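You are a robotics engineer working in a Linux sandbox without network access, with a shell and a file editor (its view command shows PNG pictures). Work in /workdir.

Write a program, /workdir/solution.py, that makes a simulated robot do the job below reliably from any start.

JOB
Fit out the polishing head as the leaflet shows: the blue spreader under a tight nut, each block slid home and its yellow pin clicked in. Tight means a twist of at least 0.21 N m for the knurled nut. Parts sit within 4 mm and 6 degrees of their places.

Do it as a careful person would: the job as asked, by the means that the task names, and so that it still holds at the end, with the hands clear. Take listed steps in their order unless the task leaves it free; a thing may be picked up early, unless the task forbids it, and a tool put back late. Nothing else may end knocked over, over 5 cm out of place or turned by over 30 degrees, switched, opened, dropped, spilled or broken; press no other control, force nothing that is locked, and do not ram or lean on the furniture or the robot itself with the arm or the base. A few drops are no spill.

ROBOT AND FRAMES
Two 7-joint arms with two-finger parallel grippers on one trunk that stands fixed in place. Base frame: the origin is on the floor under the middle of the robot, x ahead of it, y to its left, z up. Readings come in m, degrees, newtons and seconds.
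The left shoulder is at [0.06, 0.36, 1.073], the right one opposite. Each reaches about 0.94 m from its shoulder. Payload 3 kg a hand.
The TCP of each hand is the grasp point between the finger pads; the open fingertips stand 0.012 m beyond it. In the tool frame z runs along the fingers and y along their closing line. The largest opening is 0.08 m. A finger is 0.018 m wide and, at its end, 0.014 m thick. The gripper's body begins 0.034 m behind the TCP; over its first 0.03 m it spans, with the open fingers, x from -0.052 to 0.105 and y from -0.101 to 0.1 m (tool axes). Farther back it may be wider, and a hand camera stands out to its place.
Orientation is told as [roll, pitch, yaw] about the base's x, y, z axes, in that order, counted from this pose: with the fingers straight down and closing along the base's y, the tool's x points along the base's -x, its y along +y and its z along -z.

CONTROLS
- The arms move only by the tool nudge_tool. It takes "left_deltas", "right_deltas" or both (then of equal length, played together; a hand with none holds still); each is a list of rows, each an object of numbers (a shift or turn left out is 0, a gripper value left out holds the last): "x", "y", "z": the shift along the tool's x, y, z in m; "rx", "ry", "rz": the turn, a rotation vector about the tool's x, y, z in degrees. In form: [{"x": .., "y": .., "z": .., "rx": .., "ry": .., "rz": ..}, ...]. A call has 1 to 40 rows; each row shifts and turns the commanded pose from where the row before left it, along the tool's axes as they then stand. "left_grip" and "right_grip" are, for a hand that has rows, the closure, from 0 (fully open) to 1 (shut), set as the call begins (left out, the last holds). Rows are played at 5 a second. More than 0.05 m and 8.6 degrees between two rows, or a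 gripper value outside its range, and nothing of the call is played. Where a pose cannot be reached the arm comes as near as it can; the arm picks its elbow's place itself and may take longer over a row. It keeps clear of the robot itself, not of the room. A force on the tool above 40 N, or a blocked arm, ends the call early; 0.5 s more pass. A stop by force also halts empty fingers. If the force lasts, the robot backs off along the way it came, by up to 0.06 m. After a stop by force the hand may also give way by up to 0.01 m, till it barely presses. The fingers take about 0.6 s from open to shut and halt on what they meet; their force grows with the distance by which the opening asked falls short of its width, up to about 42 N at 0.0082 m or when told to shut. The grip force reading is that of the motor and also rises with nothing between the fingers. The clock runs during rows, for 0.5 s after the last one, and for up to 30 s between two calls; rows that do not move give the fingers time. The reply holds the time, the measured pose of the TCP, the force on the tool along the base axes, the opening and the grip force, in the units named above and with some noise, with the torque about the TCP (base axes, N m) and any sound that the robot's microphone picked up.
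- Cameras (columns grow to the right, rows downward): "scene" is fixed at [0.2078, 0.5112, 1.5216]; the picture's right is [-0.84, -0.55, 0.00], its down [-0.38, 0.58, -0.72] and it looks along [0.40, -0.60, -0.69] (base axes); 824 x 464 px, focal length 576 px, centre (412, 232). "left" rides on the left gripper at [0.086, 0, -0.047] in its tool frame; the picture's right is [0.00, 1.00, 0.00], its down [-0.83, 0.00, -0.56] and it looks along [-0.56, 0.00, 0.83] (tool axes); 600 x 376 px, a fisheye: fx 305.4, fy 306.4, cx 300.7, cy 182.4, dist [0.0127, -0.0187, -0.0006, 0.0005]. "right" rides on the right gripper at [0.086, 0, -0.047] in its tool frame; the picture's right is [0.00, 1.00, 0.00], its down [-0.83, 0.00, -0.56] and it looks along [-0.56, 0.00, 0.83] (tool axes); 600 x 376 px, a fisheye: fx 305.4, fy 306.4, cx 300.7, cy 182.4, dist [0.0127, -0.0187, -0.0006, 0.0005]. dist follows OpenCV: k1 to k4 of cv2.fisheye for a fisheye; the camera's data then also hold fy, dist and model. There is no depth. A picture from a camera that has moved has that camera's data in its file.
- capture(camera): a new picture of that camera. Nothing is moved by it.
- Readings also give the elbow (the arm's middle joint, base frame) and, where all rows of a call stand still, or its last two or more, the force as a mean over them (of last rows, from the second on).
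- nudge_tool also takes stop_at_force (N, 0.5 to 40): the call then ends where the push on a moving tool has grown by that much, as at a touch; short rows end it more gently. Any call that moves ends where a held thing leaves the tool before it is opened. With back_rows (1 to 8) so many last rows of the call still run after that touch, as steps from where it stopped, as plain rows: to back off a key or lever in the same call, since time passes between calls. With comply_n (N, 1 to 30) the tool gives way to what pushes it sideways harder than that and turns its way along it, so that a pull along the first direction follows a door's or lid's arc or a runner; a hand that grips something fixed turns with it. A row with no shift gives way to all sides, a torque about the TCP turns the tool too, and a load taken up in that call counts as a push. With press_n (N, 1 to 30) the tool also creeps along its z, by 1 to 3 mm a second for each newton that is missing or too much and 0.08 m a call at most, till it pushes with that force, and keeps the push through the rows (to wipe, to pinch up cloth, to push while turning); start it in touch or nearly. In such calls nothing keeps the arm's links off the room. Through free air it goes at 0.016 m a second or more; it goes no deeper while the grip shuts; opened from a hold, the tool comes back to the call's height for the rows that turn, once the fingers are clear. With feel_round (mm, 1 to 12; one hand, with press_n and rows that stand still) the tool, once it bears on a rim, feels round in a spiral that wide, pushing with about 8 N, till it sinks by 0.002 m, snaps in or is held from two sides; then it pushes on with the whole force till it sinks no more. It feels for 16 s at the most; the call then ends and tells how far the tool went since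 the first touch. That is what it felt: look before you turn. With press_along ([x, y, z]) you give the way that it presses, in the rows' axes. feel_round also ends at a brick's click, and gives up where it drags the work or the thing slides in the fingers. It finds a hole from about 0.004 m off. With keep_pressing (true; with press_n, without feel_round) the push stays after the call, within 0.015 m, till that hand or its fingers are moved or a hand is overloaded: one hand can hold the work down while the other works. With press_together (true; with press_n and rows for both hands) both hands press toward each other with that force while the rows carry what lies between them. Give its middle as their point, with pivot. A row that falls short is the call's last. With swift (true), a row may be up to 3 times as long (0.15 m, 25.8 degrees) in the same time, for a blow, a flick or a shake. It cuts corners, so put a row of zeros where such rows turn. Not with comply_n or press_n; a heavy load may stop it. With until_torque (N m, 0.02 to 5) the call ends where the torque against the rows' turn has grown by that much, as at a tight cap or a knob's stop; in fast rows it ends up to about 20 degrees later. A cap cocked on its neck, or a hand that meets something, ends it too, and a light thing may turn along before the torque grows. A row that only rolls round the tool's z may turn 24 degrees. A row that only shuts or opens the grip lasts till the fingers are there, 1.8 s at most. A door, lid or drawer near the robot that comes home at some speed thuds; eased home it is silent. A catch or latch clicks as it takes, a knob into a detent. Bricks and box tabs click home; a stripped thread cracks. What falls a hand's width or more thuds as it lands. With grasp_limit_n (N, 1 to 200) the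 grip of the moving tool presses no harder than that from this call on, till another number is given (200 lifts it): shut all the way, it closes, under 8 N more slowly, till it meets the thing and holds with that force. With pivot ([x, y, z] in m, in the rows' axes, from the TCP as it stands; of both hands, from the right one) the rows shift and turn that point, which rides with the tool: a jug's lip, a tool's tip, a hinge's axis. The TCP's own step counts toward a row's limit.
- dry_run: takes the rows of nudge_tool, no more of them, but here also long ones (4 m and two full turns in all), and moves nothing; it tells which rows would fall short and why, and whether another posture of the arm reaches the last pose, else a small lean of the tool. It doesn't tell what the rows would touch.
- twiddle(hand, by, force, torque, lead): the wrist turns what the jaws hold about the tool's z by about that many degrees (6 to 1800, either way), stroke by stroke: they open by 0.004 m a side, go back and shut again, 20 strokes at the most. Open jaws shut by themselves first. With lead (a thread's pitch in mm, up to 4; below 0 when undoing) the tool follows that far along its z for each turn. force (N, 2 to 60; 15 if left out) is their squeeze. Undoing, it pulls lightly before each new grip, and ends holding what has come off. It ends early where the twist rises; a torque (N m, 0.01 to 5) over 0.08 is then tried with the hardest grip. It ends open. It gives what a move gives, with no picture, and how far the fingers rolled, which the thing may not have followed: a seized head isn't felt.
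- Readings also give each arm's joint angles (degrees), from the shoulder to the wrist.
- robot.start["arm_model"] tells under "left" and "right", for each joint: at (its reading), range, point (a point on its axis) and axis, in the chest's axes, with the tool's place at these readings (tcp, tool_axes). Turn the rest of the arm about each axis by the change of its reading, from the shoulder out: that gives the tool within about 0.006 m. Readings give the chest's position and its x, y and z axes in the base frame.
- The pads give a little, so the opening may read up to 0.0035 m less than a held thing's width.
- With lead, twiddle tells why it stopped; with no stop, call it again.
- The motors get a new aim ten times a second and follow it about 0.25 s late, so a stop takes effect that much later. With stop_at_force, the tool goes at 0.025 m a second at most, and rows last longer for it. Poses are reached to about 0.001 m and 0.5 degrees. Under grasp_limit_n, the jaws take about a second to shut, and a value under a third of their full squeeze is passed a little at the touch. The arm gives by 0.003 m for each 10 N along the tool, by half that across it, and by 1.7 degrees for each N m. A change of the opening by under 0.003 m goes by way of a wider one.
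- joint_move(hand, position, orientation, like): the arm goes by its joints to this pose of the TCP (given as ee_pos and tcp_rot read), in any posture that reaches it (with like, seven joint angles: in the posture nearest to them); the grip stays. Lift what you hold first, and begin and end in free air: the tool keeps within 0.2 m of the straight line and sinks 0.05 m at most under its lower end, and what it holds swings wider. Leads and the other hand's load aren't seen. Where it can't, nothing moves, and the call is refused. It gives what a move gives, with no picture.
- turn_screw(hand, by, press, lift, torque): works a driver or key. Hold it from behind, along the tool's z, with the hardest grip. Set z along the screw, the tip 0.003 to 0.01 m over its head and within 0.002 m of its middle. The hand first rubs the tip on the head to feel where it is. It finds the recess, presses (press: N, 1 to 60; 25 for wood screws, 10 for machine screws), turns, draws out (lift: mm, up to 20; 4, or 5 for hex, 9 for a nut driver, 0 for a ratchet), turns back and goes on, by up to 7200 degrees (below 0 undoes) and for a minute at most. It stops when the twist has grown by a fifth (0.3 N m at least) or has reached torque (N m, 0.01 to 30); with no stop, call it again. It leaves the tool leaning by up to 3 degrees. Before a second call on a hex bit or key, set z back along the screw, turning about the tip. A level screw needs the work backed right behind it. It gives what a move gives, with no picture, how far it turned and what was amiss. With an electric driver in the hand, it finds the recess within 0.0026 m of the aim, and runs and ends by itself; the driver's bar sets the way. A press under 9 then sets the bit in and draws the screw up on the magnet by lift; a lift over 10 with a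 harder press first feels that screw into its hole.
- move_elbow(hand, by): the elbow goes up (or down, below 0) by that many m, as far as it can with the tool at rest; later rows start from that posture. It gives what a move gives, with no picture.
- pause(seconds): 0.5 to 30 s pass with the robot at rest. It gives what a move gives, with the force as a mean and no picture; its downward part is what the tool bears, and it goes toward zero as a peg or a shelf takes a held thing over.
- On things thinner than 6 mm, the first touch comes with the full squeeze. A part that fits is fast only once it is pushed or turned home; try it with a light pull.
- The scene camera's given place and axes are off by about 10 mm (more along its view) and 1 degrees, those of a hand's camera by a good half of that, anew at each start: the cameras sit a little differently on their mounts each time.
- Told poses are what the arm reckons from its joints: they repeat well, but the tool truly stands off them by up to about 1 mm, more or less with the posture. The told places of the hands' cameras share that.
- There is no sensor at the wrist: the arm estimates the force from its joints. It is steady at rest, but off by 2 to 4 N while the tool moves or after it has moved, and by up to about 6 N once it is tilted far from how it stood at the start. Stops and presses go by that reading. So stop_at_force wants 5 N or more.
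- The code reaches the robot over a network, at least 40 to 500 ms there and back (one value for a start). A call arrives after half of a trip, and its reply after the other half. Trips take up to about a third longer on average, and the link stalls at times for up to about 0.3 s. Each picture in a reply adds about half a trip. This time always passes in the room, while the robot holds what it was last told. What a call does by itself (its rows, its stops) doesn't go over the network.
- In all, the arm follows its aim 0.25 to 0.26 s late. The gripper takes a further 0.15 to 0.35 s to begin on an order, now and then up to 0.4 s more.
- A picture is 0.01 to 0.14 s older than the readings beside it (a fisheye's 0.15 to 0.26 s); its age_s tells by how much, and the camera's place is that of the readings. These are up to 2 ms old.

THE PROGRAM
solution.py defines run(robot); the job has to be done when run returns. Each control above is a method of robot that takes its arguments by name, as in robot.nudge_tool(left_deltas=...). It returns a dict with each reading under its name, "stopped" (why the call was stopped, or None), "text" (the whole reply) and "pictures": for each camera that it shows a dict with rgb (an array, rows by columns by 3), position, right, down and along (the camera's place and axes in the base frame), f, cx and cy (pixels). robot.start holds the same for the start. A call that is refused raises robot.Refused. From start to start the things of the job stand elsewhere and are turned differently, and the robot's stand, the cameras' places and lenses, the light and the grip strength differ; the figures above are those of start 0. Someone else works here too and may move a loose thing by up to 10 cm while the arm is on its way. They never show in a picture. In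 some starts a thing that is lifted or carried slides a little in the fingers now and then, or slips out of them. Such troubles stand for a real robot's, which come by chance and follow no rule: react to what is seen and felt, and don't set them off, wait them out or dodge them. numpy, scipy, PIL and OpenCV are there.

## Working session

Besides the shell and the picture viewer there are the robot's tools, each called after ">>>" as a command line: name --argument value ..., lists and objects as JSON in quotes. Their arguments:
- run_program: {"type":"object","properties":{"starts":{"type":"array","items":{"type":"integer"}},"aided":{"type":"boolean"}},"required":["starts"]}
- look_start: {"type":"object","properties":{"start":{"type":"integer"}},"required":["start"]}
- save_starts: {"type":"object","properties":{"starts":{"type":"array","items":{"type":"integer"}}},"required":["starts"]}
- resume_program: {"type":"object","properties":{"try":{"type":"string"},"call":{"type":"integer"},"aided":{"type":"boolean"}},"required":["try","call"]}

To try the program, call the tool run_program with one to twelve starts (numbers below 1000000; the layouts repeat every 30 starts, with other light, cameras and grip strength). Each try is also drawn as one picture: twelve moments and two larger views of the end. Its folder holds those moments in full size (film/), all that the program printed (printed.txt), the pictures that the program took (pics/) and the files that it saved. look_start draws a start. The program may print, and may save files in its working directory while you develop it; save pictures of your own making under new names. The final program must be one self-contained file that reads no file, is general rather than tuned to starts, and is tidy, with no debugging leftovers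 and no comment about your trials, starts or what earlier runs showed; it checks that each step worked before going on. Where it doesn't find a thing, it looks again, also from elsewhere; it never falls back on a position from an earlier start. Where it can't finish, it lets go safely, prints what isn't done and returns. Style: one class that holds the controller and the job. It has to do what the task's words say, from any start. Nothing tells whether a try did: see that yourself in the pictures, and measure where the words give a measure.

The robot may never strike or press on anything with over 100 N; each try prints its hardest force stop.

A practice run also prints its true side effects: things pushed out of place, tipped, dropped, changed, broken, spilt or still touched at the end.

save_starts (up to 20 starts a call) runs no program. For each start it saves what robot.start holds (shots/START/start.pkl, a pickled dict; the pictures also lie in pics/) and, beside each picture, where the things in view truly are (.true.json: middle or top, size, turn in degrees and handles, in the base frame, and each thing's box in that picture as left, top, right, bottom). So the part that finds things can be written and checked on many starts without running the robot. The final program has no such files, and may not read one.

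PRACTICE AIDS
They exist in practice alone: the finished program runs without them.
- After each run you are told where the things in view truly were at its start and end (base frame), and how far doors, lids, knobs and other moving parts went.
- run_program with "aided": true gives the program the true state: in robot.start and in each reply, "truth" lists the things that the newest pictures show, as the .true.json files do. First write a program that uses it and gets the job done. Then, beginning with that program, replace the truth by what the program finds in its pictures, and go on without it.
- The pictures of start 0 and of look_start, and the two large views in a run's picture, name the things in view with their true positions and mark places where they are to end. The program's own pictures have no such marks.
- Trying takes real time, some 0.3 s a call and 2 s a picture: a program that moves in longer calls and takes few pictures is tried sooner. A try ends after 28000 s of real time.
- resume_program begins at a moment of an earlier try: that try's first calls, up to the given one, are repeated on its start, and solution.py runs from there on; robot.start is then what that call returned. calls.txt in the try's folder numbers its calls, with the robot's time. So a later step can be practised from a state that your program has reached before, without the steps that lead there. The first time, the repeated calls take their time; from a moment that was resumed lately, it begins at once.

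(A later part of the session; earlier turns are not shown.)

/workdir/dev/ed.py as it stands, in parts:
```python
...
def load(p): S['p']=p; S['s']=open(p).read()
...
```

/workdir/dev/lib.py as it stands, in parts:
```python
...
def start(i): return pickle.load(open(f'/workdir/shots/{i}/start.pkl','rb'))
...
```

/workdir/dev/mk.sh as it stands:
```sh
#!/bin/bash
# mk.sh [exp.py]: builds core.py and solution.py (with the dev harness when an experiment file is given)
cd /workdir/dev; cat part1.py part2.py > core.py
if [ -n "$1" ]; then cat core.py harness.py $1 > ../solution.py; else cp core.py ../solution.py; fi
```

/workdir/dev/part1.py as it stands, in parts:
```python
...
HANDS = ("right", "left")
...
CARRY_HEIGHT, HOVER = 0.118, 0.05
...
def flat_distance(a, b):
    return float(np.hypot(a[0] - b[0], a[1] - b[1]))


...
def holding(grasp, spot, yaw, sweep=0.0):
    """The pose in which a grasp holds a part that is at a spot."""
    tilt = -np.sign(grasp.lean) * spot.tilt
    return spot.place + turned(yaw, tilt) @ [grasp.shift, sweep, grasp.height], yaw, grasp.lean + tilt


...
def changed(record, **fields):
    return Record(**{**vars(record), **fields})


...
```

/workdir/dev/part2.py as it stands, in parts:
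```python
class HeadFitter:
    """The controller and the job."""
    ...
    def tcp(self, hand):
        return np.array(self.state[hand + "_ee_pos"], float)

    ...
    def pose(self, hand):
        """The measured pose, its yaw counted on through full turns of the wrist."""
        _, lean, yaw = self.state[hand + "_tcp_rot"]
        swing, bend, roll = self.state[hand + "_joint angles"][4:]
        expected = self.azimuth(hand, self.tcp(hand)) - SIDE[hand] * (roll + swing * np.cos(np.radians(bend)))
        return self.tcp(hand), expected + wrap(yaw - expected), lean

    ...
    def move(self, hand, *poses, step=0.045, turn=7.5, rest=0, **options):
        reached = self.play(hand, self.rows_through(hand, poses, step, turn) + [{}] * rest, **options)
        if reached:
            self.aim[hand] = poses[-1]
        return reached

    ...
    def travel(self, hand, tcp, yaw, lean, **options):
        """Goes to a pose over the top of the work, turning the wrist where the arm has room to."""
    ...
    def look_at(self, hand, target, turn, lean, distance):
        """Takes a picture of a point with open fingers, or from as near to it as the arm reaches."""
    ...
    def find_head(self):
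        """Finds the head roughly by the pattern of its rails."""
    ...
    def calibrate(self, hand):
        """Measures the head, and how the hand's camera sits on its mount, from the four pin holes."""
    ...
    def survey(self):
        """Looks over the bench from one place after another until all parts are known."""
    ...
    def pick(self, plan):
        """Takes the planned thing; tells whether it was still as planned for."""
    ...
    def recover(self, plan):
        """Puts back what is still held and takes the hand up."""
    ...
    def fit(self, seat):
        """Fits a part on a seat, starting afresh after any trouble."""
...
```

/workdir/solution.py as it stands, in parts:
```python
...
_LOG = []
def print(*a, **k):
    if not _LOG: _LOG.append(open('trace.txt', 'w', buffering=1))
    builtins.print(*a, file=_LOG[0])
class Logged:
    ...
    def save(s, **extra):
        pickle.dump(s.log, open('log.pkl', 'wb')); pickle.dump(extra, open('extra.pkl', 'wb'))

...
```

```bash
cd /workdir/dev; sed -n 480,720p part2.py; cat harness.py exp2.py; cat ed.py; cat tr.sh w.sh; cat d13.py
```

```text
        gripped = self.look(hand)
        plan.offset = (seen.place - self.tcp(hand)) @ self.axes(hand) * [1, 0, 1]
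        plan.sag = sag(gripped, self.held_part(plan, seen, plan.pick_yaw))
        self.lift(plan)
        return True

    def lift(self, plan):
        """Lifts the held part, first drawing it out from under the rim of the disc."""
        thing, (tcp, yaw, lean) = plan.thing, self.pose(plan.hand)
        column = np.array(columns_of(thing)[0])
        outward = heading(bearing(column[:3] - self.head))
        extent = np.abs(outward @ turned(thing.yaw))[:2] @ (column[3:5] - column[5]) + column[5]
        overlap = DISC_RADIUS + extent + 0.003 - flat_distance(column, self.head)
        tcp = tcp + 0.003 * UP
        if overlap > 0 and thing.place[2] < self.head[2] - 0.01 and (thing.name != "pin" or thing.tilt):
            tcp = tcp + overlap * outward
        self.glide(plan.hand, (tcp, yaw, lean), (tcp + 0.02 * UP, yaw, lean), step=0.005)

    def held_part(self, plan, spot, yaw):
        """The part in the hand, while the tool is turned as it would be to hold it at a spot with that yaw."""
        place = self.tcp(plan.hand) + self.axes(plan.hand) @ plan.offset
        return Record(name=spot.name, place=place, tilt=spot.tilt, yaw=plan.thing.yaw + yaw - plan.pick_yaw)

    def bring(self, plan, spot, yaw, height):
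        """Carries the held part to a height over a spot; gives the pose that would set it there."""
        hand = plan.hand
        pose = holding(plan, spot, yaw)
        self.travel(hand, *raised(pose, height + 0.012))
        view = self.look(hand)
        if abs(self.state[hand + "_grip_width"] - plan.width + 0.001) > 0.004:
            raise RuntimeError(f"the {spot.name} has left the fingers")
        slid = sag(view, self.held_part(plan, spot, yaw)) - plan.sag
        if slid > 0.004:
            plan.offset = plan.offset - slid * UP @ self.axes(hand)
        tcp = spot.place - tool_axes(*pose[1:]) @ plan.offset
        if flat_distance(spot.place, self.head) < DISC_RADIUS:
            tcp += self.head_error(hand, view, spot.place)
        self.settle(hand, raised((tcp, *pose[1:]), height))
        return tcp, *pose[1:]

    def press(self, hand, force, **options):
        """Pushes straight down with a force."""
        down = [float(value) for value in -UP @ self.axes(hand)]
        self.play(hand, [{}] * 5, press_n=force, press_along=down, **options)

    def release(self, plan):
        self.grip(plan.hand, plan.width + 0.006)
        self.held = None
        self.rise(plan.hand, 0.04)

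    def set_down(self, plan, spot, yaw):
        """Sets the held part on the bench, or a pin back into its rack."""
        hand, racked = plan.hand, spot.name == "pin" and not spot.tilt
        pose = self.bring(plan, spot, yaw, 0.016)
        self.feel(hand, raised(pose, -0.003))
        if racked and self.tcp(hand)[2] - pose[0][2] > 0.006:
            self.press(hand, 8.0, feel_round=5.0)
        self.release(plan)
        self.take_stock(self.look(hand))

    def fit_spreader(self, plan):
        hand = plan.hand
        pose = self.bring(plan, plan.seat, plan.place_yaw, STUD_TOP - HUB_TOP + 0.004)
        self.feel(hand, raised(pose, -0.003))
        if self.tcp(hand)[2] - pose[0][2] > 0.012:
            self.press(hand, 8.0, feel_round=4.0)
        if self.tcp(hand)[2] - pose[0][2] > 0.012:
            raise RuntimeError("the spreader did not go over the stud")
        self.release(plan)

    def roll(self, hand, angle, step, lead=0.0, shift=np.zeros(3), **options):
        """Turns the tool clockwise about its own axis, following a thread; tells how far it got."""
        before, count = self.pose(hand)[1], int(max(1, np.ceil(abs(angle) / step)))
        rows = [dict(zip("xyz", map(float, shift @ self.axes(hand))))] if shift.any() else []
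        self.play(hand, rows + [{"rz": angle / count, "z": lead * angle / 360 / count}] * count, **options)
        return before - self.pose(hand)[1]

    def regrip_nut(self, plan, tcp, yaw, opening):
        """Opens the fingers, turns back to a yaw and takes the nut again."""
        hand = plan.hand
        self.grip(hand, plan.width + 0.01)
        self.held = None
        self.roll(hand, self.pose(hand)[1] - yaw, 24, shift=tcp - self.tcp(hand))
        if abs(self.grip(hand, opening) - plan.width + 0.001) > 0.004:
            raise RuntimeError("the nut is not on the stud")

    def tighten(self, plan, tcp, yaw):
        """Turns the nut slowly with the hardest grip; tells whether it withstood the torque twice running."""
        for angle in (60.0, 24.0):
            self.regrip_nut(plan, tcp, yaw, 0.0)
            self.roll(plan.hand, angle, 3, THREAD_PITCH, until_torque=NUT_TORQUE)
            if "torque" not in (self.state["stopped"] or ""):
                return False
            self.roll(plan.hand, 12.0, 3)
        return True

    def fit_nut(self, plan):
        hand = plan.hand
        pose = self.bring(plan, plan.seat, plan.place_yaw, THREAD_LENGTH + 0.005)
        if self.feel(hand, raised(pose, 0.003), step=0.002):
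            raise RuntimeError("the nut missed the stud")
        self.play(hand, [{"z": 0.001}])
        tcp = np.r_[pose[0][:2], plan.seat.place[2] + 0.019]
        middle, wound = self.middle_yaw(hand, tcp), 0.0
        for _ in range(16):
            stroke = self.pose(hand)[1] - middle + NUT_STROKE / 2
            wound += self.roll(hand, stroke, 20, THREAD_PITCH, until_torque=0.3)
            nearly_home = wound * THREAD_PITCH / 360 > 0.85 * THREAD_LENGTH
            if (self.state["stopped"] or nearly_home) and self.tighten(plan, tcp, middle + 30):
                self.release(plan)
                return
            self.regrip_nut(plan, tcp, middle + NUT_STROKE / 2, plan.width - 0.006)
        raise RuntimeError("the nut did not come tight")

    def fit_block(self, plan):
        hand, (entry, home) = plan.hand, plan.seat.entry
        tcp, yaw, lean = self.bring(plan, changed(plan.seat, place=entry), plan.place_yaw, RAIL_TOP + 0.003)
        self.feel(hand, (tcp - 0.003 * UP, yaw, lean))
        inward = (home - entry) / np.linalg.norm(home - entry)
        for force in (14.0, 20.0, 26.0):
            self.grip(hand, plan.width + 0.004)
            self.grip(hand, 0.0)
            goal = np.r_[(tcp + home - entry)[:2], self.tcp(hand)[2] - 0.0007]
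            self.feel(hand, (goal + 0.006 * inward, yaw, lean), force=force)
            if (goal - self.tcp(hand)) @ inward < 0.003:
                self.release(plan)
                return
            self.feel(hand, (self.tcp(hand) - 0.004 * inward, yaw, lean), force=20.0)
        self.feel(hand, (goal + entry - home, yaw, lean), force=30.0)
        raise RuntimeError("the block did not slide home")

    def fit_pin(self, plan):
        hand = plan.hand
        tcp, yaw, lean = self.bring(plan, plan.seat, plan.place_yaw, PIN_SHANK + 0.004)
        free = self.clearance((tcp, yaw, lean), plan.width, self.columns(self.fitted)) > 0.0005
        for shift in (0.0, 0.004, -0.004):
            pose = (tcp + shift * heading(yaw), yaw, lean)
            if shift:
                self.rise(hand, 0.005)
                self.glide(hand, raised(pose, self.tcp(hand)[2] - tcp[2]))
            self.feel(hand, raised(pose, 0.002), step=0.002)
            touch = self.tcp(hand)[2]
            self.press(hand, 20.0 if free else 8.0, feel_round=3.0)
            clicked = "snap" in str(self.state.get("heard"))
            if clicked or self.tcp(hand)[2] < max(touch - 0.004, tcp[2] + PIN_SHANK - 0.004):
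                self.release(plan)
                if not clicked:
                    self.press_pin(hand, plan.seat, yaw, lean)
                return
        raise RuntimeError("the pin did not find its hole")

    def press_pin(self, hand, seat, yaw, lean):
        """Presses a pin that stands in its hole home with the shut fingertips."""
        self.grip(hand, 0.0)
        fingertip = tool_axes(yaw, lean) @ [-0.009 * np.clip(lean / 10, -1, 1), 0, 0.012]
        pose = (seat.place + self.head_for[hand] - self.head + 0.036 * UP - fingertip, yaw, lean)
        self.settle(hand, raised(pose, 0.014))
        self.feel(hand, pose, step=0.002)
        self.press(hand, 20.0)
        self.rise(hand, 0.04)
        self.grip(hand, 0.05)

    # ---- the job

    def seats(self):
        """The places on the head, in the order of the leaflet; of blocks and pins, the farthest first."""
        def seat(name, entry, place, yaw=self.slot_yaw, leans=None):
            return Record(name=name, place=place, yaw=yaw, tilt=0.0, entry=entry, leans=leans, final=True)

        hub = self.head + HUB_TOP * UP
        nut = hub + 0.009 * UP
        upright = next(([0] if lean == 0 else [lean, -lean] for lean in range(0, 9) for hand in HANDS
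                        if self.slack(hand, nut + 0.016 * UP, self.azimuth(hand, nut), -lean) > 0.005), [0])
        seats = [seat("spreader", [hub], hub), seat("nut", [nut], nut, leans=upright)]
        slots = sorted(self.slot_yaw + 90.0 * np.arange(4),
                       key=lambda yaw: -flat_distance(self.head + HOLE_ORBIT * heading(yaw), self.arm["right"].shoulder))
        for yaw in slots:
            entry, home = (self.head + radius * heading(yaw) for radius in (BLOCK_ENTRY, BLOCK_HOME))
            seats.append(seat("block", [entry, home], home, yaw))
        for yaw in slots:
            hole = self.head + HOLE_ORBIT * heading(yaw)
            seats.append(seat("pin", [hole - 0.006 * UP], hole - PIN_SHANK * UP, yaw))
        return seats

    def recover(self, plan):
        """Puts back what is still held and takes the hand up."""
        hand = plan.hand
        self.failed.append((hand, plan.seat.place, plan.place_yaw) if flat_distance(self.tcp(hand), plan.seat.place) < 0.05
                           else (hand, plan.thing.place, plan.pick_yaw))
        try:
            if self.held and abs(self.state[hand + "_grip_width"] - plan.width) < 0.006:
                self.rise(hand, 0.02)
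                self.set_down(plan, plan.thing, plan.pick_yaw)
        except (RuntimeError, self.robot.Refused) as trouble:
            print("Trouble:", trouble)
        self.held = None
        self.grip(hand, min(0.08, self.state[hand + "_grip_width"] + 0.008))
        self.move(hand, raised(self.pose(hand), max(0.0, self.bench + 0.14 - self.tcp(hand)[2])), step=0.012)

    def fit(self, seat):
        """Fits a part on a seat, starting afresh after any trouble."""
        fitters = {"spreader": self.fit_spreader, "nut": self.fit_nut, "block": self.fit_block, "pin": self.fit_pin}
        for _ in range(10):
            self.survey()
            plan = self.plan_for(seat)
            try:
                if not self.pick(plan):
                    continue
                if not plan.seat.final:
                    self.set_down(plan, plan.seat, plan.place_yaw)
                    continue
                fitters[seat.name](plan)
                self.check(plan.hand, seat)
                self.fitted.append(seat)
                return
            except (RuntimeError, self.robot.Refused) as trouble:
                print("Trouble:", trouble)
                self.recover(plan)
        raise RuntimeError(f"the {seat.name} could not be fitted")

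    def check(self, hand, seat):
        view = self.among(self.look(hand), seat)
        place = seat.place + self.head_error(hand, view, seat.place)
        seen = measure([view], changed(seat, place=place))
        return seen, place, exposure(view, seen)

    def run(self):
        self.find_head()
        for hand in HANDS:
            self.calibrate(hand)
        self.survey()
        self.firm_ground = [thing.place[:2] for thing in self.loose] + [self.head[:2]]
        for seat in self.seats():
            self.fit(seat)
        for hand in HANDS:
            self.park(hand)


def run(robot):
    HeadFitter(robot).run()


# ======================= dev harness =======================
import pickle, traceback, builtins
_LOG = []
def print(*a, **k):
    if not _LOG: _LOG.append(open('trace.txt', 'w', buffering=1))
    builtins.print(*a, file=_LOG[0])
class Logged:
    def __init__(s, robot):
        s._r = robot; s.start = robot.start; s.Refused = robot.Refused; s.log = []; s.n = 0; s.tag = ''; s.quiet = False
    def __getattr__(s, name):
        f = getattr(s._r, name)
        def call(**kw):
            r = f(**kw); s.n += 1
            h = kw.get('hand') or kw.get('camera') or ('left' if 'left_deltas' in kw else 'right')
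            if name == 'capture':
                s.log.append(dict(tag=f'c{s.n} {s.tag}', cam=h, pic=r['pictures'][h], truth=r.get('truth'), state={k: v for k, v in r.items() if k not in ('pictures', 'truth', 'text')}))
                print(f'  [{s.n}] pic#{len(s.log)-1} {h}')
            elif name != 'dry_run':
                o = {k: (len(v) if k.endswith('deltas') else (round(v, 3) if isinstance(v, float) else v)) for k, v in kw.items() if k not in ('hand', 'press_along', 'position', 'orientation', 'like', 'pivot')}
                extra = {k: v for k, v in r.items() if k not in s.start and k != 'truth' and 'mean force' not in k and 'allow a turn' not in k and not k.startswith(('stopped', 'stops so'))}
                print(f"  [{s.n}] {name[:5]} {h[0]} {str(o).replace(chr(39),'').replace('right_','').replace('left_','')} t{r['time']} {r[h+'_ee_pos']} {r[h+'_tcp_rot']} F{r[h+'_contact_force']} Tz{r[h+'_torque'][2]} w{r[h+'_grip_width']} q{[round(q) for q in r[h+'_joint angles']]} e{[round(q,2) for q in r[h+'_elbow']]}", ('STOP:' + r['stopped'][:110]) if r['stopped'] else '', extra or '')
            return r
        return call
    def save(s, **extra):
        pickle.dump(s.log, open('log.pkl', 'wb')); pickle.dump(extra, open('extra.pkl', 'wb'))

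def _show(x):
    if isinstance(x, Record):
        if hasattr(x, 'thing'): return f"<{x.thing.name}@{np.round(x.thing.place,4)} y{x.thing.yaw:.0f} t{x.thing.tilt:.0f} {x.hand} lean{x.lean:.0f} hold {x.shift:.3f},{x.height:.3f} sw{x.sweep:.3f} w{x.width} cost{x.cost:.0f} yaws {x.pick_yaw:.0f}>{x.place_yaw:.0f} seat {np.round(x.seat.place,4)} final={x.seat.final}>"
        if hasattr(x, 'rgb'): return 'view'
        if hasattr(x, 'entry'): return f"<seat {x.name} {np.round(x.place,4)}" + (f" s{x.score:.2f}>" if hasattr(x, 'score') else '>')
        if hasattr(x, 'score'): return f"<{x.name}@{np.round(x.place,4)} y{x.yaw:.1f} t{x.tilt:.0f} s{x.score:.2f}>"
        return 'rec'
    if isinstance(x, np.ndarray): return str(np.round(x, 4))
    if isinstance(x, (tuple, list)): return '(' + ', '.join(map(_show, x)) + ')'
    if isinstance(x, float): return f'{x:.4f}'
    return str(x)
def _wrap(name):
    f = getattr(HeadFitter, name)
    def g(self, *a, **k):
        old = self.robot.tag; self.robot.tag = name
        if name in _LOUD: print(f'> {name}', *map(_show, a[:1]))
        try:
            r = f(self, *a, **k)
        except Exception as e:
            print(f'! {name}: {e!r}'); raise
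        finally:
            self.robot.tag = old
        if r is not None: print(f'< {name} =', _show(r))
        return r
    setattr(HeadFitter, name, g)
_LOUD = ['find_head', 'calibrate', 'pick', 'set_down', 'fit_spreader', 'fit_nut', 'fit_block', 'fit_pin', 'recover', 'inspect', 'press_pin']
for _n in _LOUD + ['head_error', 'check', 'bring', 'survey', 'tighten', 'is_seated']:
    if hasattr(HeadFitter, _n): _wrap(_n)
_measure, _sag = measure, sag
def measure(views, guess, *a, **k):
    r = _measure(views, guess, *a, **k)
    import sys
    if sys._getframe(1).f_code.co_name in ('pick', 'is_seated'): print(f'    measure {_show(r)}')
    return r
def sag(view, thing):
    r = _sag(view, thing); print(f'    sag {r:.4f}'); return r

def run(robot):
    import time
    R = Logged(robot); f = HeadFitter(R); t0 = time.process_time()
    try:
        f.run()
    except Exception:
        traceback.print_exc(file=_LOG[0]); builtins.print(traceback.format_exc()[-300:])
    finally:
        print('head', f.head, f.slot_yaw, f.head_for, 'cpu', time.process_time() - t0)
        R.save(head=f.head, slot_yaw=f.slot_yaw, mount=f.mount, neutral=f.neutral, head_for=f.head_for)
"""tiny edit helpers: from ed import *; load('part2.py'); rep(a,b); method(name,new); func(name,new); save()"""
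import re
S={}
def load(p): S['p']=p; S['s']=open(p).read()
def save(): open(S['p'],'w').write(S['s'])
def rep(a,b):
    assert S['s'].count(a)==1,(S['s'].count(a),a)
    S['s']=S['s'].replace(a,b)
def method(name,new):
    s=S['s']; m=re.search(r'^    def '+name+r'\(.*?(?=^    def |^    # ----|^\ndef |\Z)',s,re.S|re.M); assert m,name
    new=new.strip('\n'); S['s']=s[:m.start()]+(new+'\n\n' if new else '')+s[m.end():]
def func(name,new):
    s=S['s']; m=re.search(r'^def '+name+r'\(.*?(?=^def |^@|^# |^[A-Z]|\Z)',s,re.S|re.M); assert m,name
    new=new.strip('\n'); S['s']=s[:m.start()]+(new+'\n\n\n' if new else '')+s[m.end():]
#!/bin/bash
# tr.sh RUN : troubles per start
for d in /workdir/runs/$1_*; do echo "== ${d##*/} $(grep -o 'cpu [0-9]*' $d/trace.txt)"; awk '/^  \[[0-9]+\]/{c=$1} /^Trouble|^FAILED|^Not done|pick = False|left the tool|passed its limit|blocked|heard.: \[?.(thud|crack)/{ if ($0 ~ /^  \[/) {match($0,/STOP:.*/); print "   ",c,substr($0,RSTART,120)} else if ($0 !~ /^!|Error/) print "   ",c,substr($0,1,130)}' $d/trace.txt; done
#!/bin/bash
# w.sh RUN START from to : trace window by call number
awk -v a=$3 -v b=$4 '/^  \[[0-9]+\]/{c=substr($1,2)+0} c>=a&&c<=b' /workdir/runs/$1_start$2/trace.txt | sed -e 's/ e\[[^]]*\]//' -e 's/; the commanded pose[^{]*//' -e 's/(.* hand): the force on the tool changed by as much as was asked/force/' -e 's/stopped in row/row/' -e 's/deltas: //' -e 's/nudge //' -e 's/, / /g' | cut -c1-${5:-220}
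import pickle,glob,numpy as np
from core import *
NAME={'water spreader':'spreader','knurled nut':'nut','abrasive block':'block','locking pin':'pin','pin rack':'rack'}
def runs(pat):
    for d in sorted(glob.glob(f'/workdir/runs/{pat}*')):
        L=pickle.load(open(d+'/log.pkl','rb')); X=pickle.load(open(d+'/extra.pkl','rb')); yield d.split('start')[1],L,X
def view(e,X): return make_view(e['pic'],X['mount'][e['cam']],X['neutral'][e['cam']])
def things(e): return [Record(name=NAME[t['name']],place=np.r_[t['centre'][:2],t['foot_top_z'][0]-0.0005],yaw=t['yaw'],tilt=t['tilt']) for t in e['truth'] if t['name'] in NAME]
```

```bash
cd /workdir/dev; cat ms.py; cat t18.py; cat t29.py; ls /workdir /workdir/runs 2>/dev/null | head -60
```

```text
"""ms.py RUN "start:idx,idx start:idx" [cols] -> contact sheet over several starts"""
import sys,glob
from lib import *
ims,labels=[],[]
for item in sys.argv[2].split():
    st,ii=item.split(':'); L=pickle.load(open(f'/workdir/runs/{sys.argv[1]}_start{st}/log.pkl','rb'))
    for i in ii.split(','):
        k=int(i) if i[0]!='c' else next(j for j,e in enumerate(L) if int(e['tag'].split()[0][1:])>=int(i[1:]))
        ims.append(L[k]['pic']['rgb']); labels.append(f"s{st} #{k} {L[k]['tag']}")
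sheet(ims,int(sys.argv[3]) if len(sys.argv)>3 else 3,'/workdir/v/a.png',labels)
import pickle,lib,time,sys
from core import *
NAME={'water spreader':'spreader','knurled nut':'nut','abrasive block':'block','locking pin':'pin','pin rack':'rack'}
H=pickle.load(open('heads.pkl','rb'))
def world(i):
    class R: start=lib.start(i)
    f=HeadFitter(R); f.head=np.array([*H[i][:2],0.764]); f.slot_yaw=45.; f.state=dict(f.state)
    for t in lib.truth(i):
        if t['name'] in NAME and not any(flat_distance(t['centre'],o.place)<0.003 for o in f.loose):
            f.loose.append(Record(name=NAME[t['name']],place=np.r_[t['centre'][:2],t['foot_top_z'][0]],yaw=t['yaw'],tilt=0.,score=1,range=.2))
    pins=[t for t in f.loose if t.name=='pin']
    if not any(t.name=='rack' for t in f.loose): f.loose.append(Record(name='rack',place=np.mean([p.place for p in pins],0)-0.009*UP,yaw=pins[0].yaw,tilt=0.))
    for a in range(15):
        for b in range(15): f.clutter.add((int((f.head[0]+0.008)/.006)+(a if b<2 else 0),int((f.head[1]+0.155)/.006)+3*b*(b>1)))
    f.firm_ground=[t.place[:2] for t in f.loose]+[f.head[:2]]
    return f
def show(f,p):
    pose=holding(p,changed(p.seat,place=p.seat.entry[0]),p.place_yaw); seat=p.seat
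    return f"{seat.name[0]}{p.hand[0].upper()}{int(p.lean) if p.lean else ''}"+('L' if p.width==.042 else '')+('x' if p.shift else '')+('S' if p.sweep else '')+('h' if p.height-fingertip_depth(p.lean)>KINDS[seat.name].holds[0][1]+.001 else '')+(f'd{wrap(p.place_yaw-seat.yaw,180):.0f}' if seat.name=='pin' and abs(wrap(p.place_yaw-seat.yaw,180))>6 else '')+(f'({p.cost:.0f},s{1000*f.slack(p.hand,*pose):.0f})' if p.cost>55 else '')
def do(f,seat,out):
    for _ in range(3):
        p=f.plan_for(seat); f.forget(p.thing)
        for h in HANDS: f.state[h+'_ee_pos']=f.head if h==p.hand else f.arm[h].rest
        s=show(f,p)
        if p.seat.final: out.append(s); f.fitted.append(seat); return
        out.append(s+'>'); f.loose.append(Record(name=seat.name,place=p.seat.place,yaw=p.seat.yaw,tilt=p.seat.tilt))
    out.append('LOOP')
if __name__=='__main__':
  for i in eval(sys.argv[1]):
    f=world(i); out=[]; t0=time.time()
    for seat in f.seats():
        try: do(f,seat,out)
        except RuntimeError as e:
            out.append(f'**{seat.name}**')
            f.fitted.append(seat); f.forget(next((t for t in f.loose if t.name==seat.name),None))
    print(i,' '.join(out),f'{time.time()-t0:.0f}s',flush=True)
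"""where dropped things landed"""
from d13 import *
import re,sys
for st,L,X in runs(sys.argv[1]):
    tr=open(glob.glob(f'/workdir/runs/{sys.argv[1]}_start{st}')[0]+'/trace.txt').read()
    for m in re.finditer(r'\[(\d+)\] nudge (\w) .*?t([\d.]+) \[([^\]]*)\].*row (\d+).*left the tool',tr):
        c=int(m[1]); pk=re.findall(r'> pick <(\w+)@\[([^\]]*)\]',tr[:m.start()])[-1]
        before=[e for e in L if int(e['tag'].split()[0][1:])<c]; after=[e for e in L if int(e['tag'].split()[0][1:])>c][:8]
        known=[t for e in before for t in things(e) if t.name==pk[0]]
        new={}
        for e in after:
            for t in e['truth']:
                if NAME.get(t['name'])==pk[0] and not any(flat_distance(t['centre'],k.place)<0.004 and abs(t['tilt']-k.tilt)<5 for k in known): new[tuple(t['centre'])]=(t['tilt'],t['foot_top_z'])
        print(st,'c',c,'row',m[5],pk[0],'from',np.round(np.array(pk[1].split(),float)-X['head'],3)[:2],'stop',np.round(np.array(m[4].split(','),float)-X['head'],3),'->',[(np.round(np.array(k)-X['head'],3).tolist(),v) for k,v in list(new.items())[:1]])
/workdir:
dev
pics
runs
shots
solution.py
start0
v

/workdir/runs:
003_start15
004_start0
005_start0
006_start0
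007_start13
007_start15
008_start13
008_start15
009_start1
009_start12
009_start2
009_start20
009_start24
009_start28
009_start6
009_start7
010_start0
011_start0
012_start0
013_start0
013_start12
013_start13
013_start14
013_start15
013_start18
013_start2
013_start24
013_start3
013_start6
013_start7
013_start8
014_start31
014_start34
014_start42
014_start43
014_start45
014_start46
014_start47
014_start54
014_start56
014_start69
```

```bash
cd /workdir/dev; python t29.py 014; python t29.py 013; ./tr.sh 014; ls ../runs/014_start47 ../runs/014_start47/film; cat lib.py
```

```text
31 c 52 row 2 spreader from [-0.115  0.347] stop [-0.18   0.221 -0.015] -> [([-0.001, -0.0, 0.042], (0, [0.802, 0.811]))]
31 c 95 row 12 nut from [-0.021  0.396] stop [-0.18   0.199  0.006] -> [([-0.126, 0.267, -0.036], (0, [0.72, 0.736]))]
34 c 215 row 7 block from [-0.192  0.128] stop [-0.192  0.127  0.008] -> [([-0.07, 0.07, 0.042], (0, [0.787, 0.824]))]
47 c 240 row 24 pin from [-0.182 -0.038] stop [-0.017  0.032  0.086] -> [([-0.053, 0.018, 0.027], (0, [0.773, 0.809]))]
54 c 197 row 15 block from [-0.083  0.217] stop [-0.075  0.129  0.085] -> [([-0.079, 0.163, -0.025], (0, [0.72, 0.756]))]
69 c 74 row 16 nut from [0.034 0.127] stop [-0.08   0.161  0.09 ] -> [([-0.038, 0.142, -0.036], (0, [0.72, 0.736]))]
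69 c 93 row 7 nut from [-0.038  0.141] stop [-0.033  0.122  0.086] -> [([0.133, 0.037, -0.029], (90, [0.715, 0.755]))]
0 c 42 row 10 spreader from [-0.163  0.187] stop [-0.163  0.187  0.019] -> []
18 c 112 row 7 block from [-0.115  0.114] stop [-0.099  0.111  0.086] -> [([-0.12, 0.11, -0.025], (0, [0.72, 0.756]))]
18 c 157 row 13 block from [-0.206  0.214] stop [-0.001  0.007  0.086] -> [([-0.098, 0.107, -0.025], (0, [0.72, 0.756]))]
3 c 111 row 10 block from [-0.176  0.298] stop [-0.115  0.241  0.086] -> [([-0.158, 0.28, -0.026], (0, [0.72, 0.756]))]
== 014_start31 cpu 13
    [52] STOP:stopped in row 2 (left hand): the held thing left the tool; the commanded pose is now the measured one 
    [52] Trouble: the left arm was stopped: stopped in row 2 (left hand): the held thing left the tool; the commanded pose is now the measu
    [95] STOP:stopped in row 12 (left hand): the held thing left the tool; the commanded pose is now the measured one {'heard': '
    [95] Trouble: the left arm was stopped: stopped in row 12 (left hand): the held thing left the tool; the commanded pose is now the meas
    [104] < pick = False
== 014_start34 cpu 14
    [215] STOP:stopped in row 7 (right hand): the held thing left the tool; the commanded pose is now the measured one 
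    [215] Trouble: the right arm was stopped: stopped in row 7 (right hand): the held thing left the tool; the commanded pose is now the mea
== 014_start42 cpu 12
== 014_start43 cpu 12
== 014_start45 cpu 11
== 014_start46 cpu 13
    [318] STOP:stopped in row 1 (right hand): the force on the tool passed its limit at 40 N (the readings are from after the 
== 014_start47 cpu 15
    [240] STOP:stopped in row 24 (right hand): the held thing left the tool; the commanded pose is now the measured one 
    [240] Trouble: the right arm was stopped: stopped in row 24 (right hand): the held thing left the tool; the commanded pose is now the me
== 014_start54 cpu 12
    [197] STOP:stopped in row 15 (right hand): the held thing left the tool; the commanded pose is now the measured one {'heard': 
    [197] Trouble: the right arm was stopped: stopped in row 15 (right hand): the held thing left the tool; the commanded pose is now the me
== 014_start56 cpu 15
    [65] < pick = False
== 014_start69 cpu 11
    [74] STOP:stopped in row 16 (left hand): the held thing left the tool; the commanded pose is now the measured one {'heard': '
    [74] Trouble: the left arm was stopped: stopped in row 16 (left hand): the held thing left the tool; the commanded pose is now the meas
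    [93] STOP:stopped in row 7 (right hand): the held thing left the tool; the commanded pose is now the measured one 
    [93] Trouble: the right arm was stopped: stopped in row 7 (right hand): the held thing left the tool; the commanded pose is now the mea
../runs/014_start47:
calls.txt
extra.pkl
film
film.png
log.pkl
pics
printed.txt
solution.py
trace.txt

../runs/014_start47/film:
00_0s.png
01_37s.png
02_63s.png
03_107s.png
04_157s.png
05_222s.png
06_276s.png
07_385s.png
08_530s.png
09_696s.png
10_774s.png
11_904s.png
import numpy as np, cv2, pickle, json
from PIL import Image, ImageDraw
def cam_R(p): 
    R=np.array([p['right'],p['down'],p['along']],float).T
    u,s,vt=np.linalg.svd(R); return u@vt
def project(p,X):
    X=np.asarray(X,float)
    q=(X-np.asarray(p['position']))@cam_R(p)
    if p.get('model')=='fisheye':
        r=np.hypot(q[...,0],q[...,1])+1e-12
        th=np.arctan2(r,q[...,2]); k=p['dist']; t2=th*th
        td=th*(1+t2*(k[0]+t2*(k[1]+t2*(k[2]+t2*k[3]))))
        return np.stack([p['cx']+p['f']*td*q[...,0]/r,p['cy']+p['fy']*td*q[...,1]/r],-1)
    return np.stack([p['cx']+p['f']*q[...,0]/q[...,2],p['cy']+p['f']*q[...,1]/q[...,2]],-1)
def ray(p,uv):
    uv=np.asarray(uv,float)
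    if p.get('model')=='fisheye':
        x=(uv[...,0]-p['cx'])/p['f']; y=(uv[...,1]-p['cy'])/p['fy']
        td=np.hypot(x,y)+1e-12; th=td.copy(); k=p['dist']
        for _ in range(10):
            t2=th*th; th=td/(1+t2*(k[0]+t2*(k[1]+t2*(k[2]+t2*k[3]))))
        q=np.stack([np.sin(th)*x/td,np.sin(th)*y/td,np.cos(th)],-1)
    else:
        q=np.stack([(uv[...,0]-p['cx'])/p['f'],(uv[...,1]-p['cy'])/p['f'],np.ones(uv.shape[:-1])],-1)
        q/=np.linalg.norm(q,axis=-1,keepdims=True)
    return q@cam_R(p).T
def hit(p,uv,z):
    d=ray(p,uv); o=np.asarray(p['position'])
    return o+d*((z-o[2])/d[...,2:3])
def top(p,c,half,z,res=0.001,interp=cv2.INTER_CUBIC):
    n=int(round(2*half/res))
    g=(np.arange(n)-(n-1)/2)*res
    X=np.stack(np.broadcast_arrays(c[0]-g[:,None],c[1]-g[None,:],z),-1)
    uv=project(p,X).astype(np.float32)
    return cv2.remap(p['rgb'],uv[...,0],uv[...,1],interp)
def start(i): return pickle.load(open(f'/workdir/shots/{i}/start.pkl','rb'))
def truth(i):
    T={}
    for c in ['scene','left','right']:
        for t in json.load(open(f'/workdir/shots/{i}/pics/000_{c}.true.json'))['things']:
            T[(t['name'],tuple(t['centre']))]=t
    return list(T.values())
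def sheet(ims,cols,path,labels=None):
    h=max(m.shape[0] for m in ims); w=max(m.shape[1] for m in ims)
    rows=(len(ims)+cols-1)//cols
    o=Image.new('RGB',(w*cols,h*rows))
    for j,m in enumerate(ims):
        m=Image.fromarray(m).convert('RGB')
        if labels is not None: ImageDraw.Draw(m).text((3,3),str(labels[j]),fill='red',font_size=16)
        o.paste(m,((j%cols)*w,(j//cols)*h))
    o.save(path)
from scipy.spatial.transform import Rotation as Rot
def corr(p,c):
    q=dict(p); R=cam_R(p); q['position']=p['position']+R@c[:3]
    R=R@Rot.from_rotvec(c[3:6]).as_matrix()
    q['right'],q['down'],q['along']=R.T
    return q
def plane(p,o,eu,ev,hu,hv,res,grid=0.005,gain=1.0):
    """picture on plane through o; columns along eu, rows along -ev"""
    u=np.arange(hu[0],hu[1]+1e-9,res); v=np.arange(hv[1],hv[0]-1e-9,-res)
    X=np.asarray(o)+u[None,:,None]*np.asarray(eu,float)+v[:,None,None]*np.asarray(ev,float)
    uv=project(p,X).astype(np.float32)
    m=cv2.remap(p['rgb'],uv[...,0],uv[...,1],cv2.INTER_CUBIC)
    m=(255*(m/255.)**(1/gain)).astype(np.uint8)
    if grid:
        o2=m.copy()
        for k in range(int(np.ceil(hu[0]/grid)),int(hu[1]/grid)+1):
            x=int(round((k*grid-hu[0])/res)); cv2.line(o2,(x,0),(x,m.shape[0]),(255,0,0) if k==0 else (0,255,0),1)
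            if k%2==0: cv2.putText(m,f'{k*grid*1000:.0f}',(x+2,m.shape[0]-4),0,0.4,(255,255,0),1);cv2.putText(o2,f'{k*grid*1000:.0f}',(x+2,m.shape[0]-4),0,0.4,(255,255,0),1)
        for k in range(int(np.ceil(hv[0]/grid)),int(hv[1]/grid)+1):
            y=int(round((hv[1]-k*grid)/res)); cv2.line(o2,(0,y),(m.shape[1],y),(255,0,0) if k==0 else (0,255,0),1)
            if k%2==0: cv2.putText(m,f'{k*grid*1000:.0f}',(2,y-2),0,0.4,(255,255,0),1);cv2.putText(o2,f'{k*grid*1000:.0f}',(2,y-2),0,0.4,(255,255,0),1)
        m=cv2.addWeighted(m,0.7,o2,0.3,0)
    return m
```

View /workdir/start0/pics/000_scene.png

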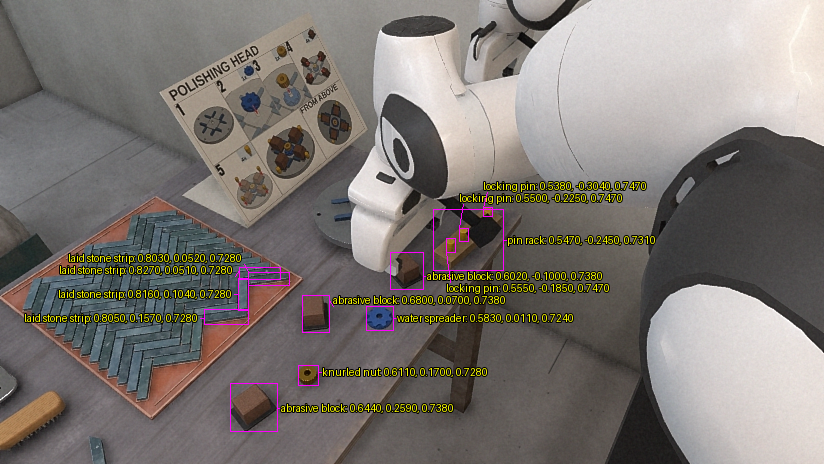

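```bash
cd /workdir/dev; cp part1.py part1_014.py; cp part2.py part2_014.py
cat > exp4.py <<'EOF'

NAME={'water spreader':'spreader','knurled nut':'nut','abrasive block':'block','locking pin':'pin','pin rack':'rack'}
def run(robot):
    R = Logged(robot); f = HeadFitter(R)
    rng = np.random.default_rng(int(np.asarray(robot.start['pictures']['left']['rgb']).sum()) % 100000)
    drops = []
    try:
        f.find_head()
        for hand in HANDS: f.calibrate(hand)
        f.survey(); f.firm_ground = [thing.place[:2] for thing in f.loose] + [f.head[:2]]
        seats = f.seats(); full = rng.random() < 0.55
        f.missing = lambda: 0
        gone = []
        for k, seat in enumerate(seats):
            if full and seat.name == 'block': f.fit(seat); continue
            if full and seat.name != 'pin' or k in (4, 5): continue
            for _ in range(3):
                fresh = [t for t in f.loose if t.name == seat.name and not any(flat_distance(t.place, g) < 0.03 for g in gone)]
                plan = fresh and f.plan(fresh, seat)
                try:
                    if not plan or f.pick(plan): break
                except RuntimeError as e:
                    print('Trouble', e); f.recover(plan); plan = None; break
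            if not plan or not f.held: continue
            hand = plan.hand
            here = f.pose(hand); there = holding(plan, changed(seat, place=seat.entry[0]), plan.place_yaw)
            def at(s):
                p = [a + s * (b - a) for a, b in zip(here, there)]; p[0] = np.r_[p[0][:2], f.bench + CARRY_HEIGHT + 0.014]; return p
            s = rng.uniform(0.0, 0.9) if seat.name == 'pin' else rng.uniform(0.6, 0.95)
            try:
                f.travel(hand, *at(s))
                f.move(hand, at(min(1.0, s + rng.choice([0.02, 0.25]))), step=0.02, rest=2, opening=plan.width + 0.01)
            except RuntimeError as e:
                print('Trouble', e)
            f.held = None
            stop = f.tcp(hand); n0 = len(R.log)
            before = [t for e in R.log for t in e['truth'] if NAME.get(t['name']) == seat.name]
            f.look_at(hand, np.r_[stop[:2], f.head[2]], 0, 20, 0.27)
            new = [t for t in R.log[-1]['truth'] if NAME.get(t['name']) == seat.name and not any(np.linalg.norm(np.array(t['centre']) - b['centre']) < 0.004 for b in before)]
            if new:
                c = np.array(new[0]['centre']); gone.append(c)
                for stand in ((-50, 5, 0.2), (10, 25, 0.19), (80, 10, 0.2)):
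                    f.look_at(hand, np.r_[c[:2] + rng.normal(0, 0.005, 2), max(c[2], f.bench + 0.02)], *stand)
            builtins.print(seat.name, 'full' if full else '', np.round(stop - f.head, 3)[:2], '->', [(np.round(np.array(t['centre']) - f.head, 3).tolist(), t['tilt'], t['foot_top_z']) for t in new])
            drops.append(dict(name=seat.name, stop=stop, pics=list(range(n0, len(R.log))), truth=new, loose=[vars(t) for t in f.loose], fitted=[vars(t) for t in f.fitted]))
    except Exception:
        traceback.print_exc(file=_LOG[0]); builtins.print(traceback.format_exc()[-300:])
    finally:
        R.save(head=f.head, slot_yaw=f.slot_yaw, mount=f.mount, neutral=f.neutral, head_for=f.head_for, drops=drops)
EOF
./mk.sh exp4.py; python -c "import ast;ast.parse(open('../solution.py').read())"; python - <<'EOF'
import pickle
L=pickle.load(open('/workdir/runs/014_start69/log.pkl','rb'))
for e in L[::-1]:
    t=[t for t in e['truth'] if 'nut' in t['name']]
    if t: print(t); break
EOF
```

```text
[{'name': 'knurled nut', 'centre': [0.927, -0.088, 0.735], 'size': [0.03, 0.03, 0.016], 'yaw': 142.0, 'tilt': 90, 'foot_top_z': [0.715, 0.755]}]
```

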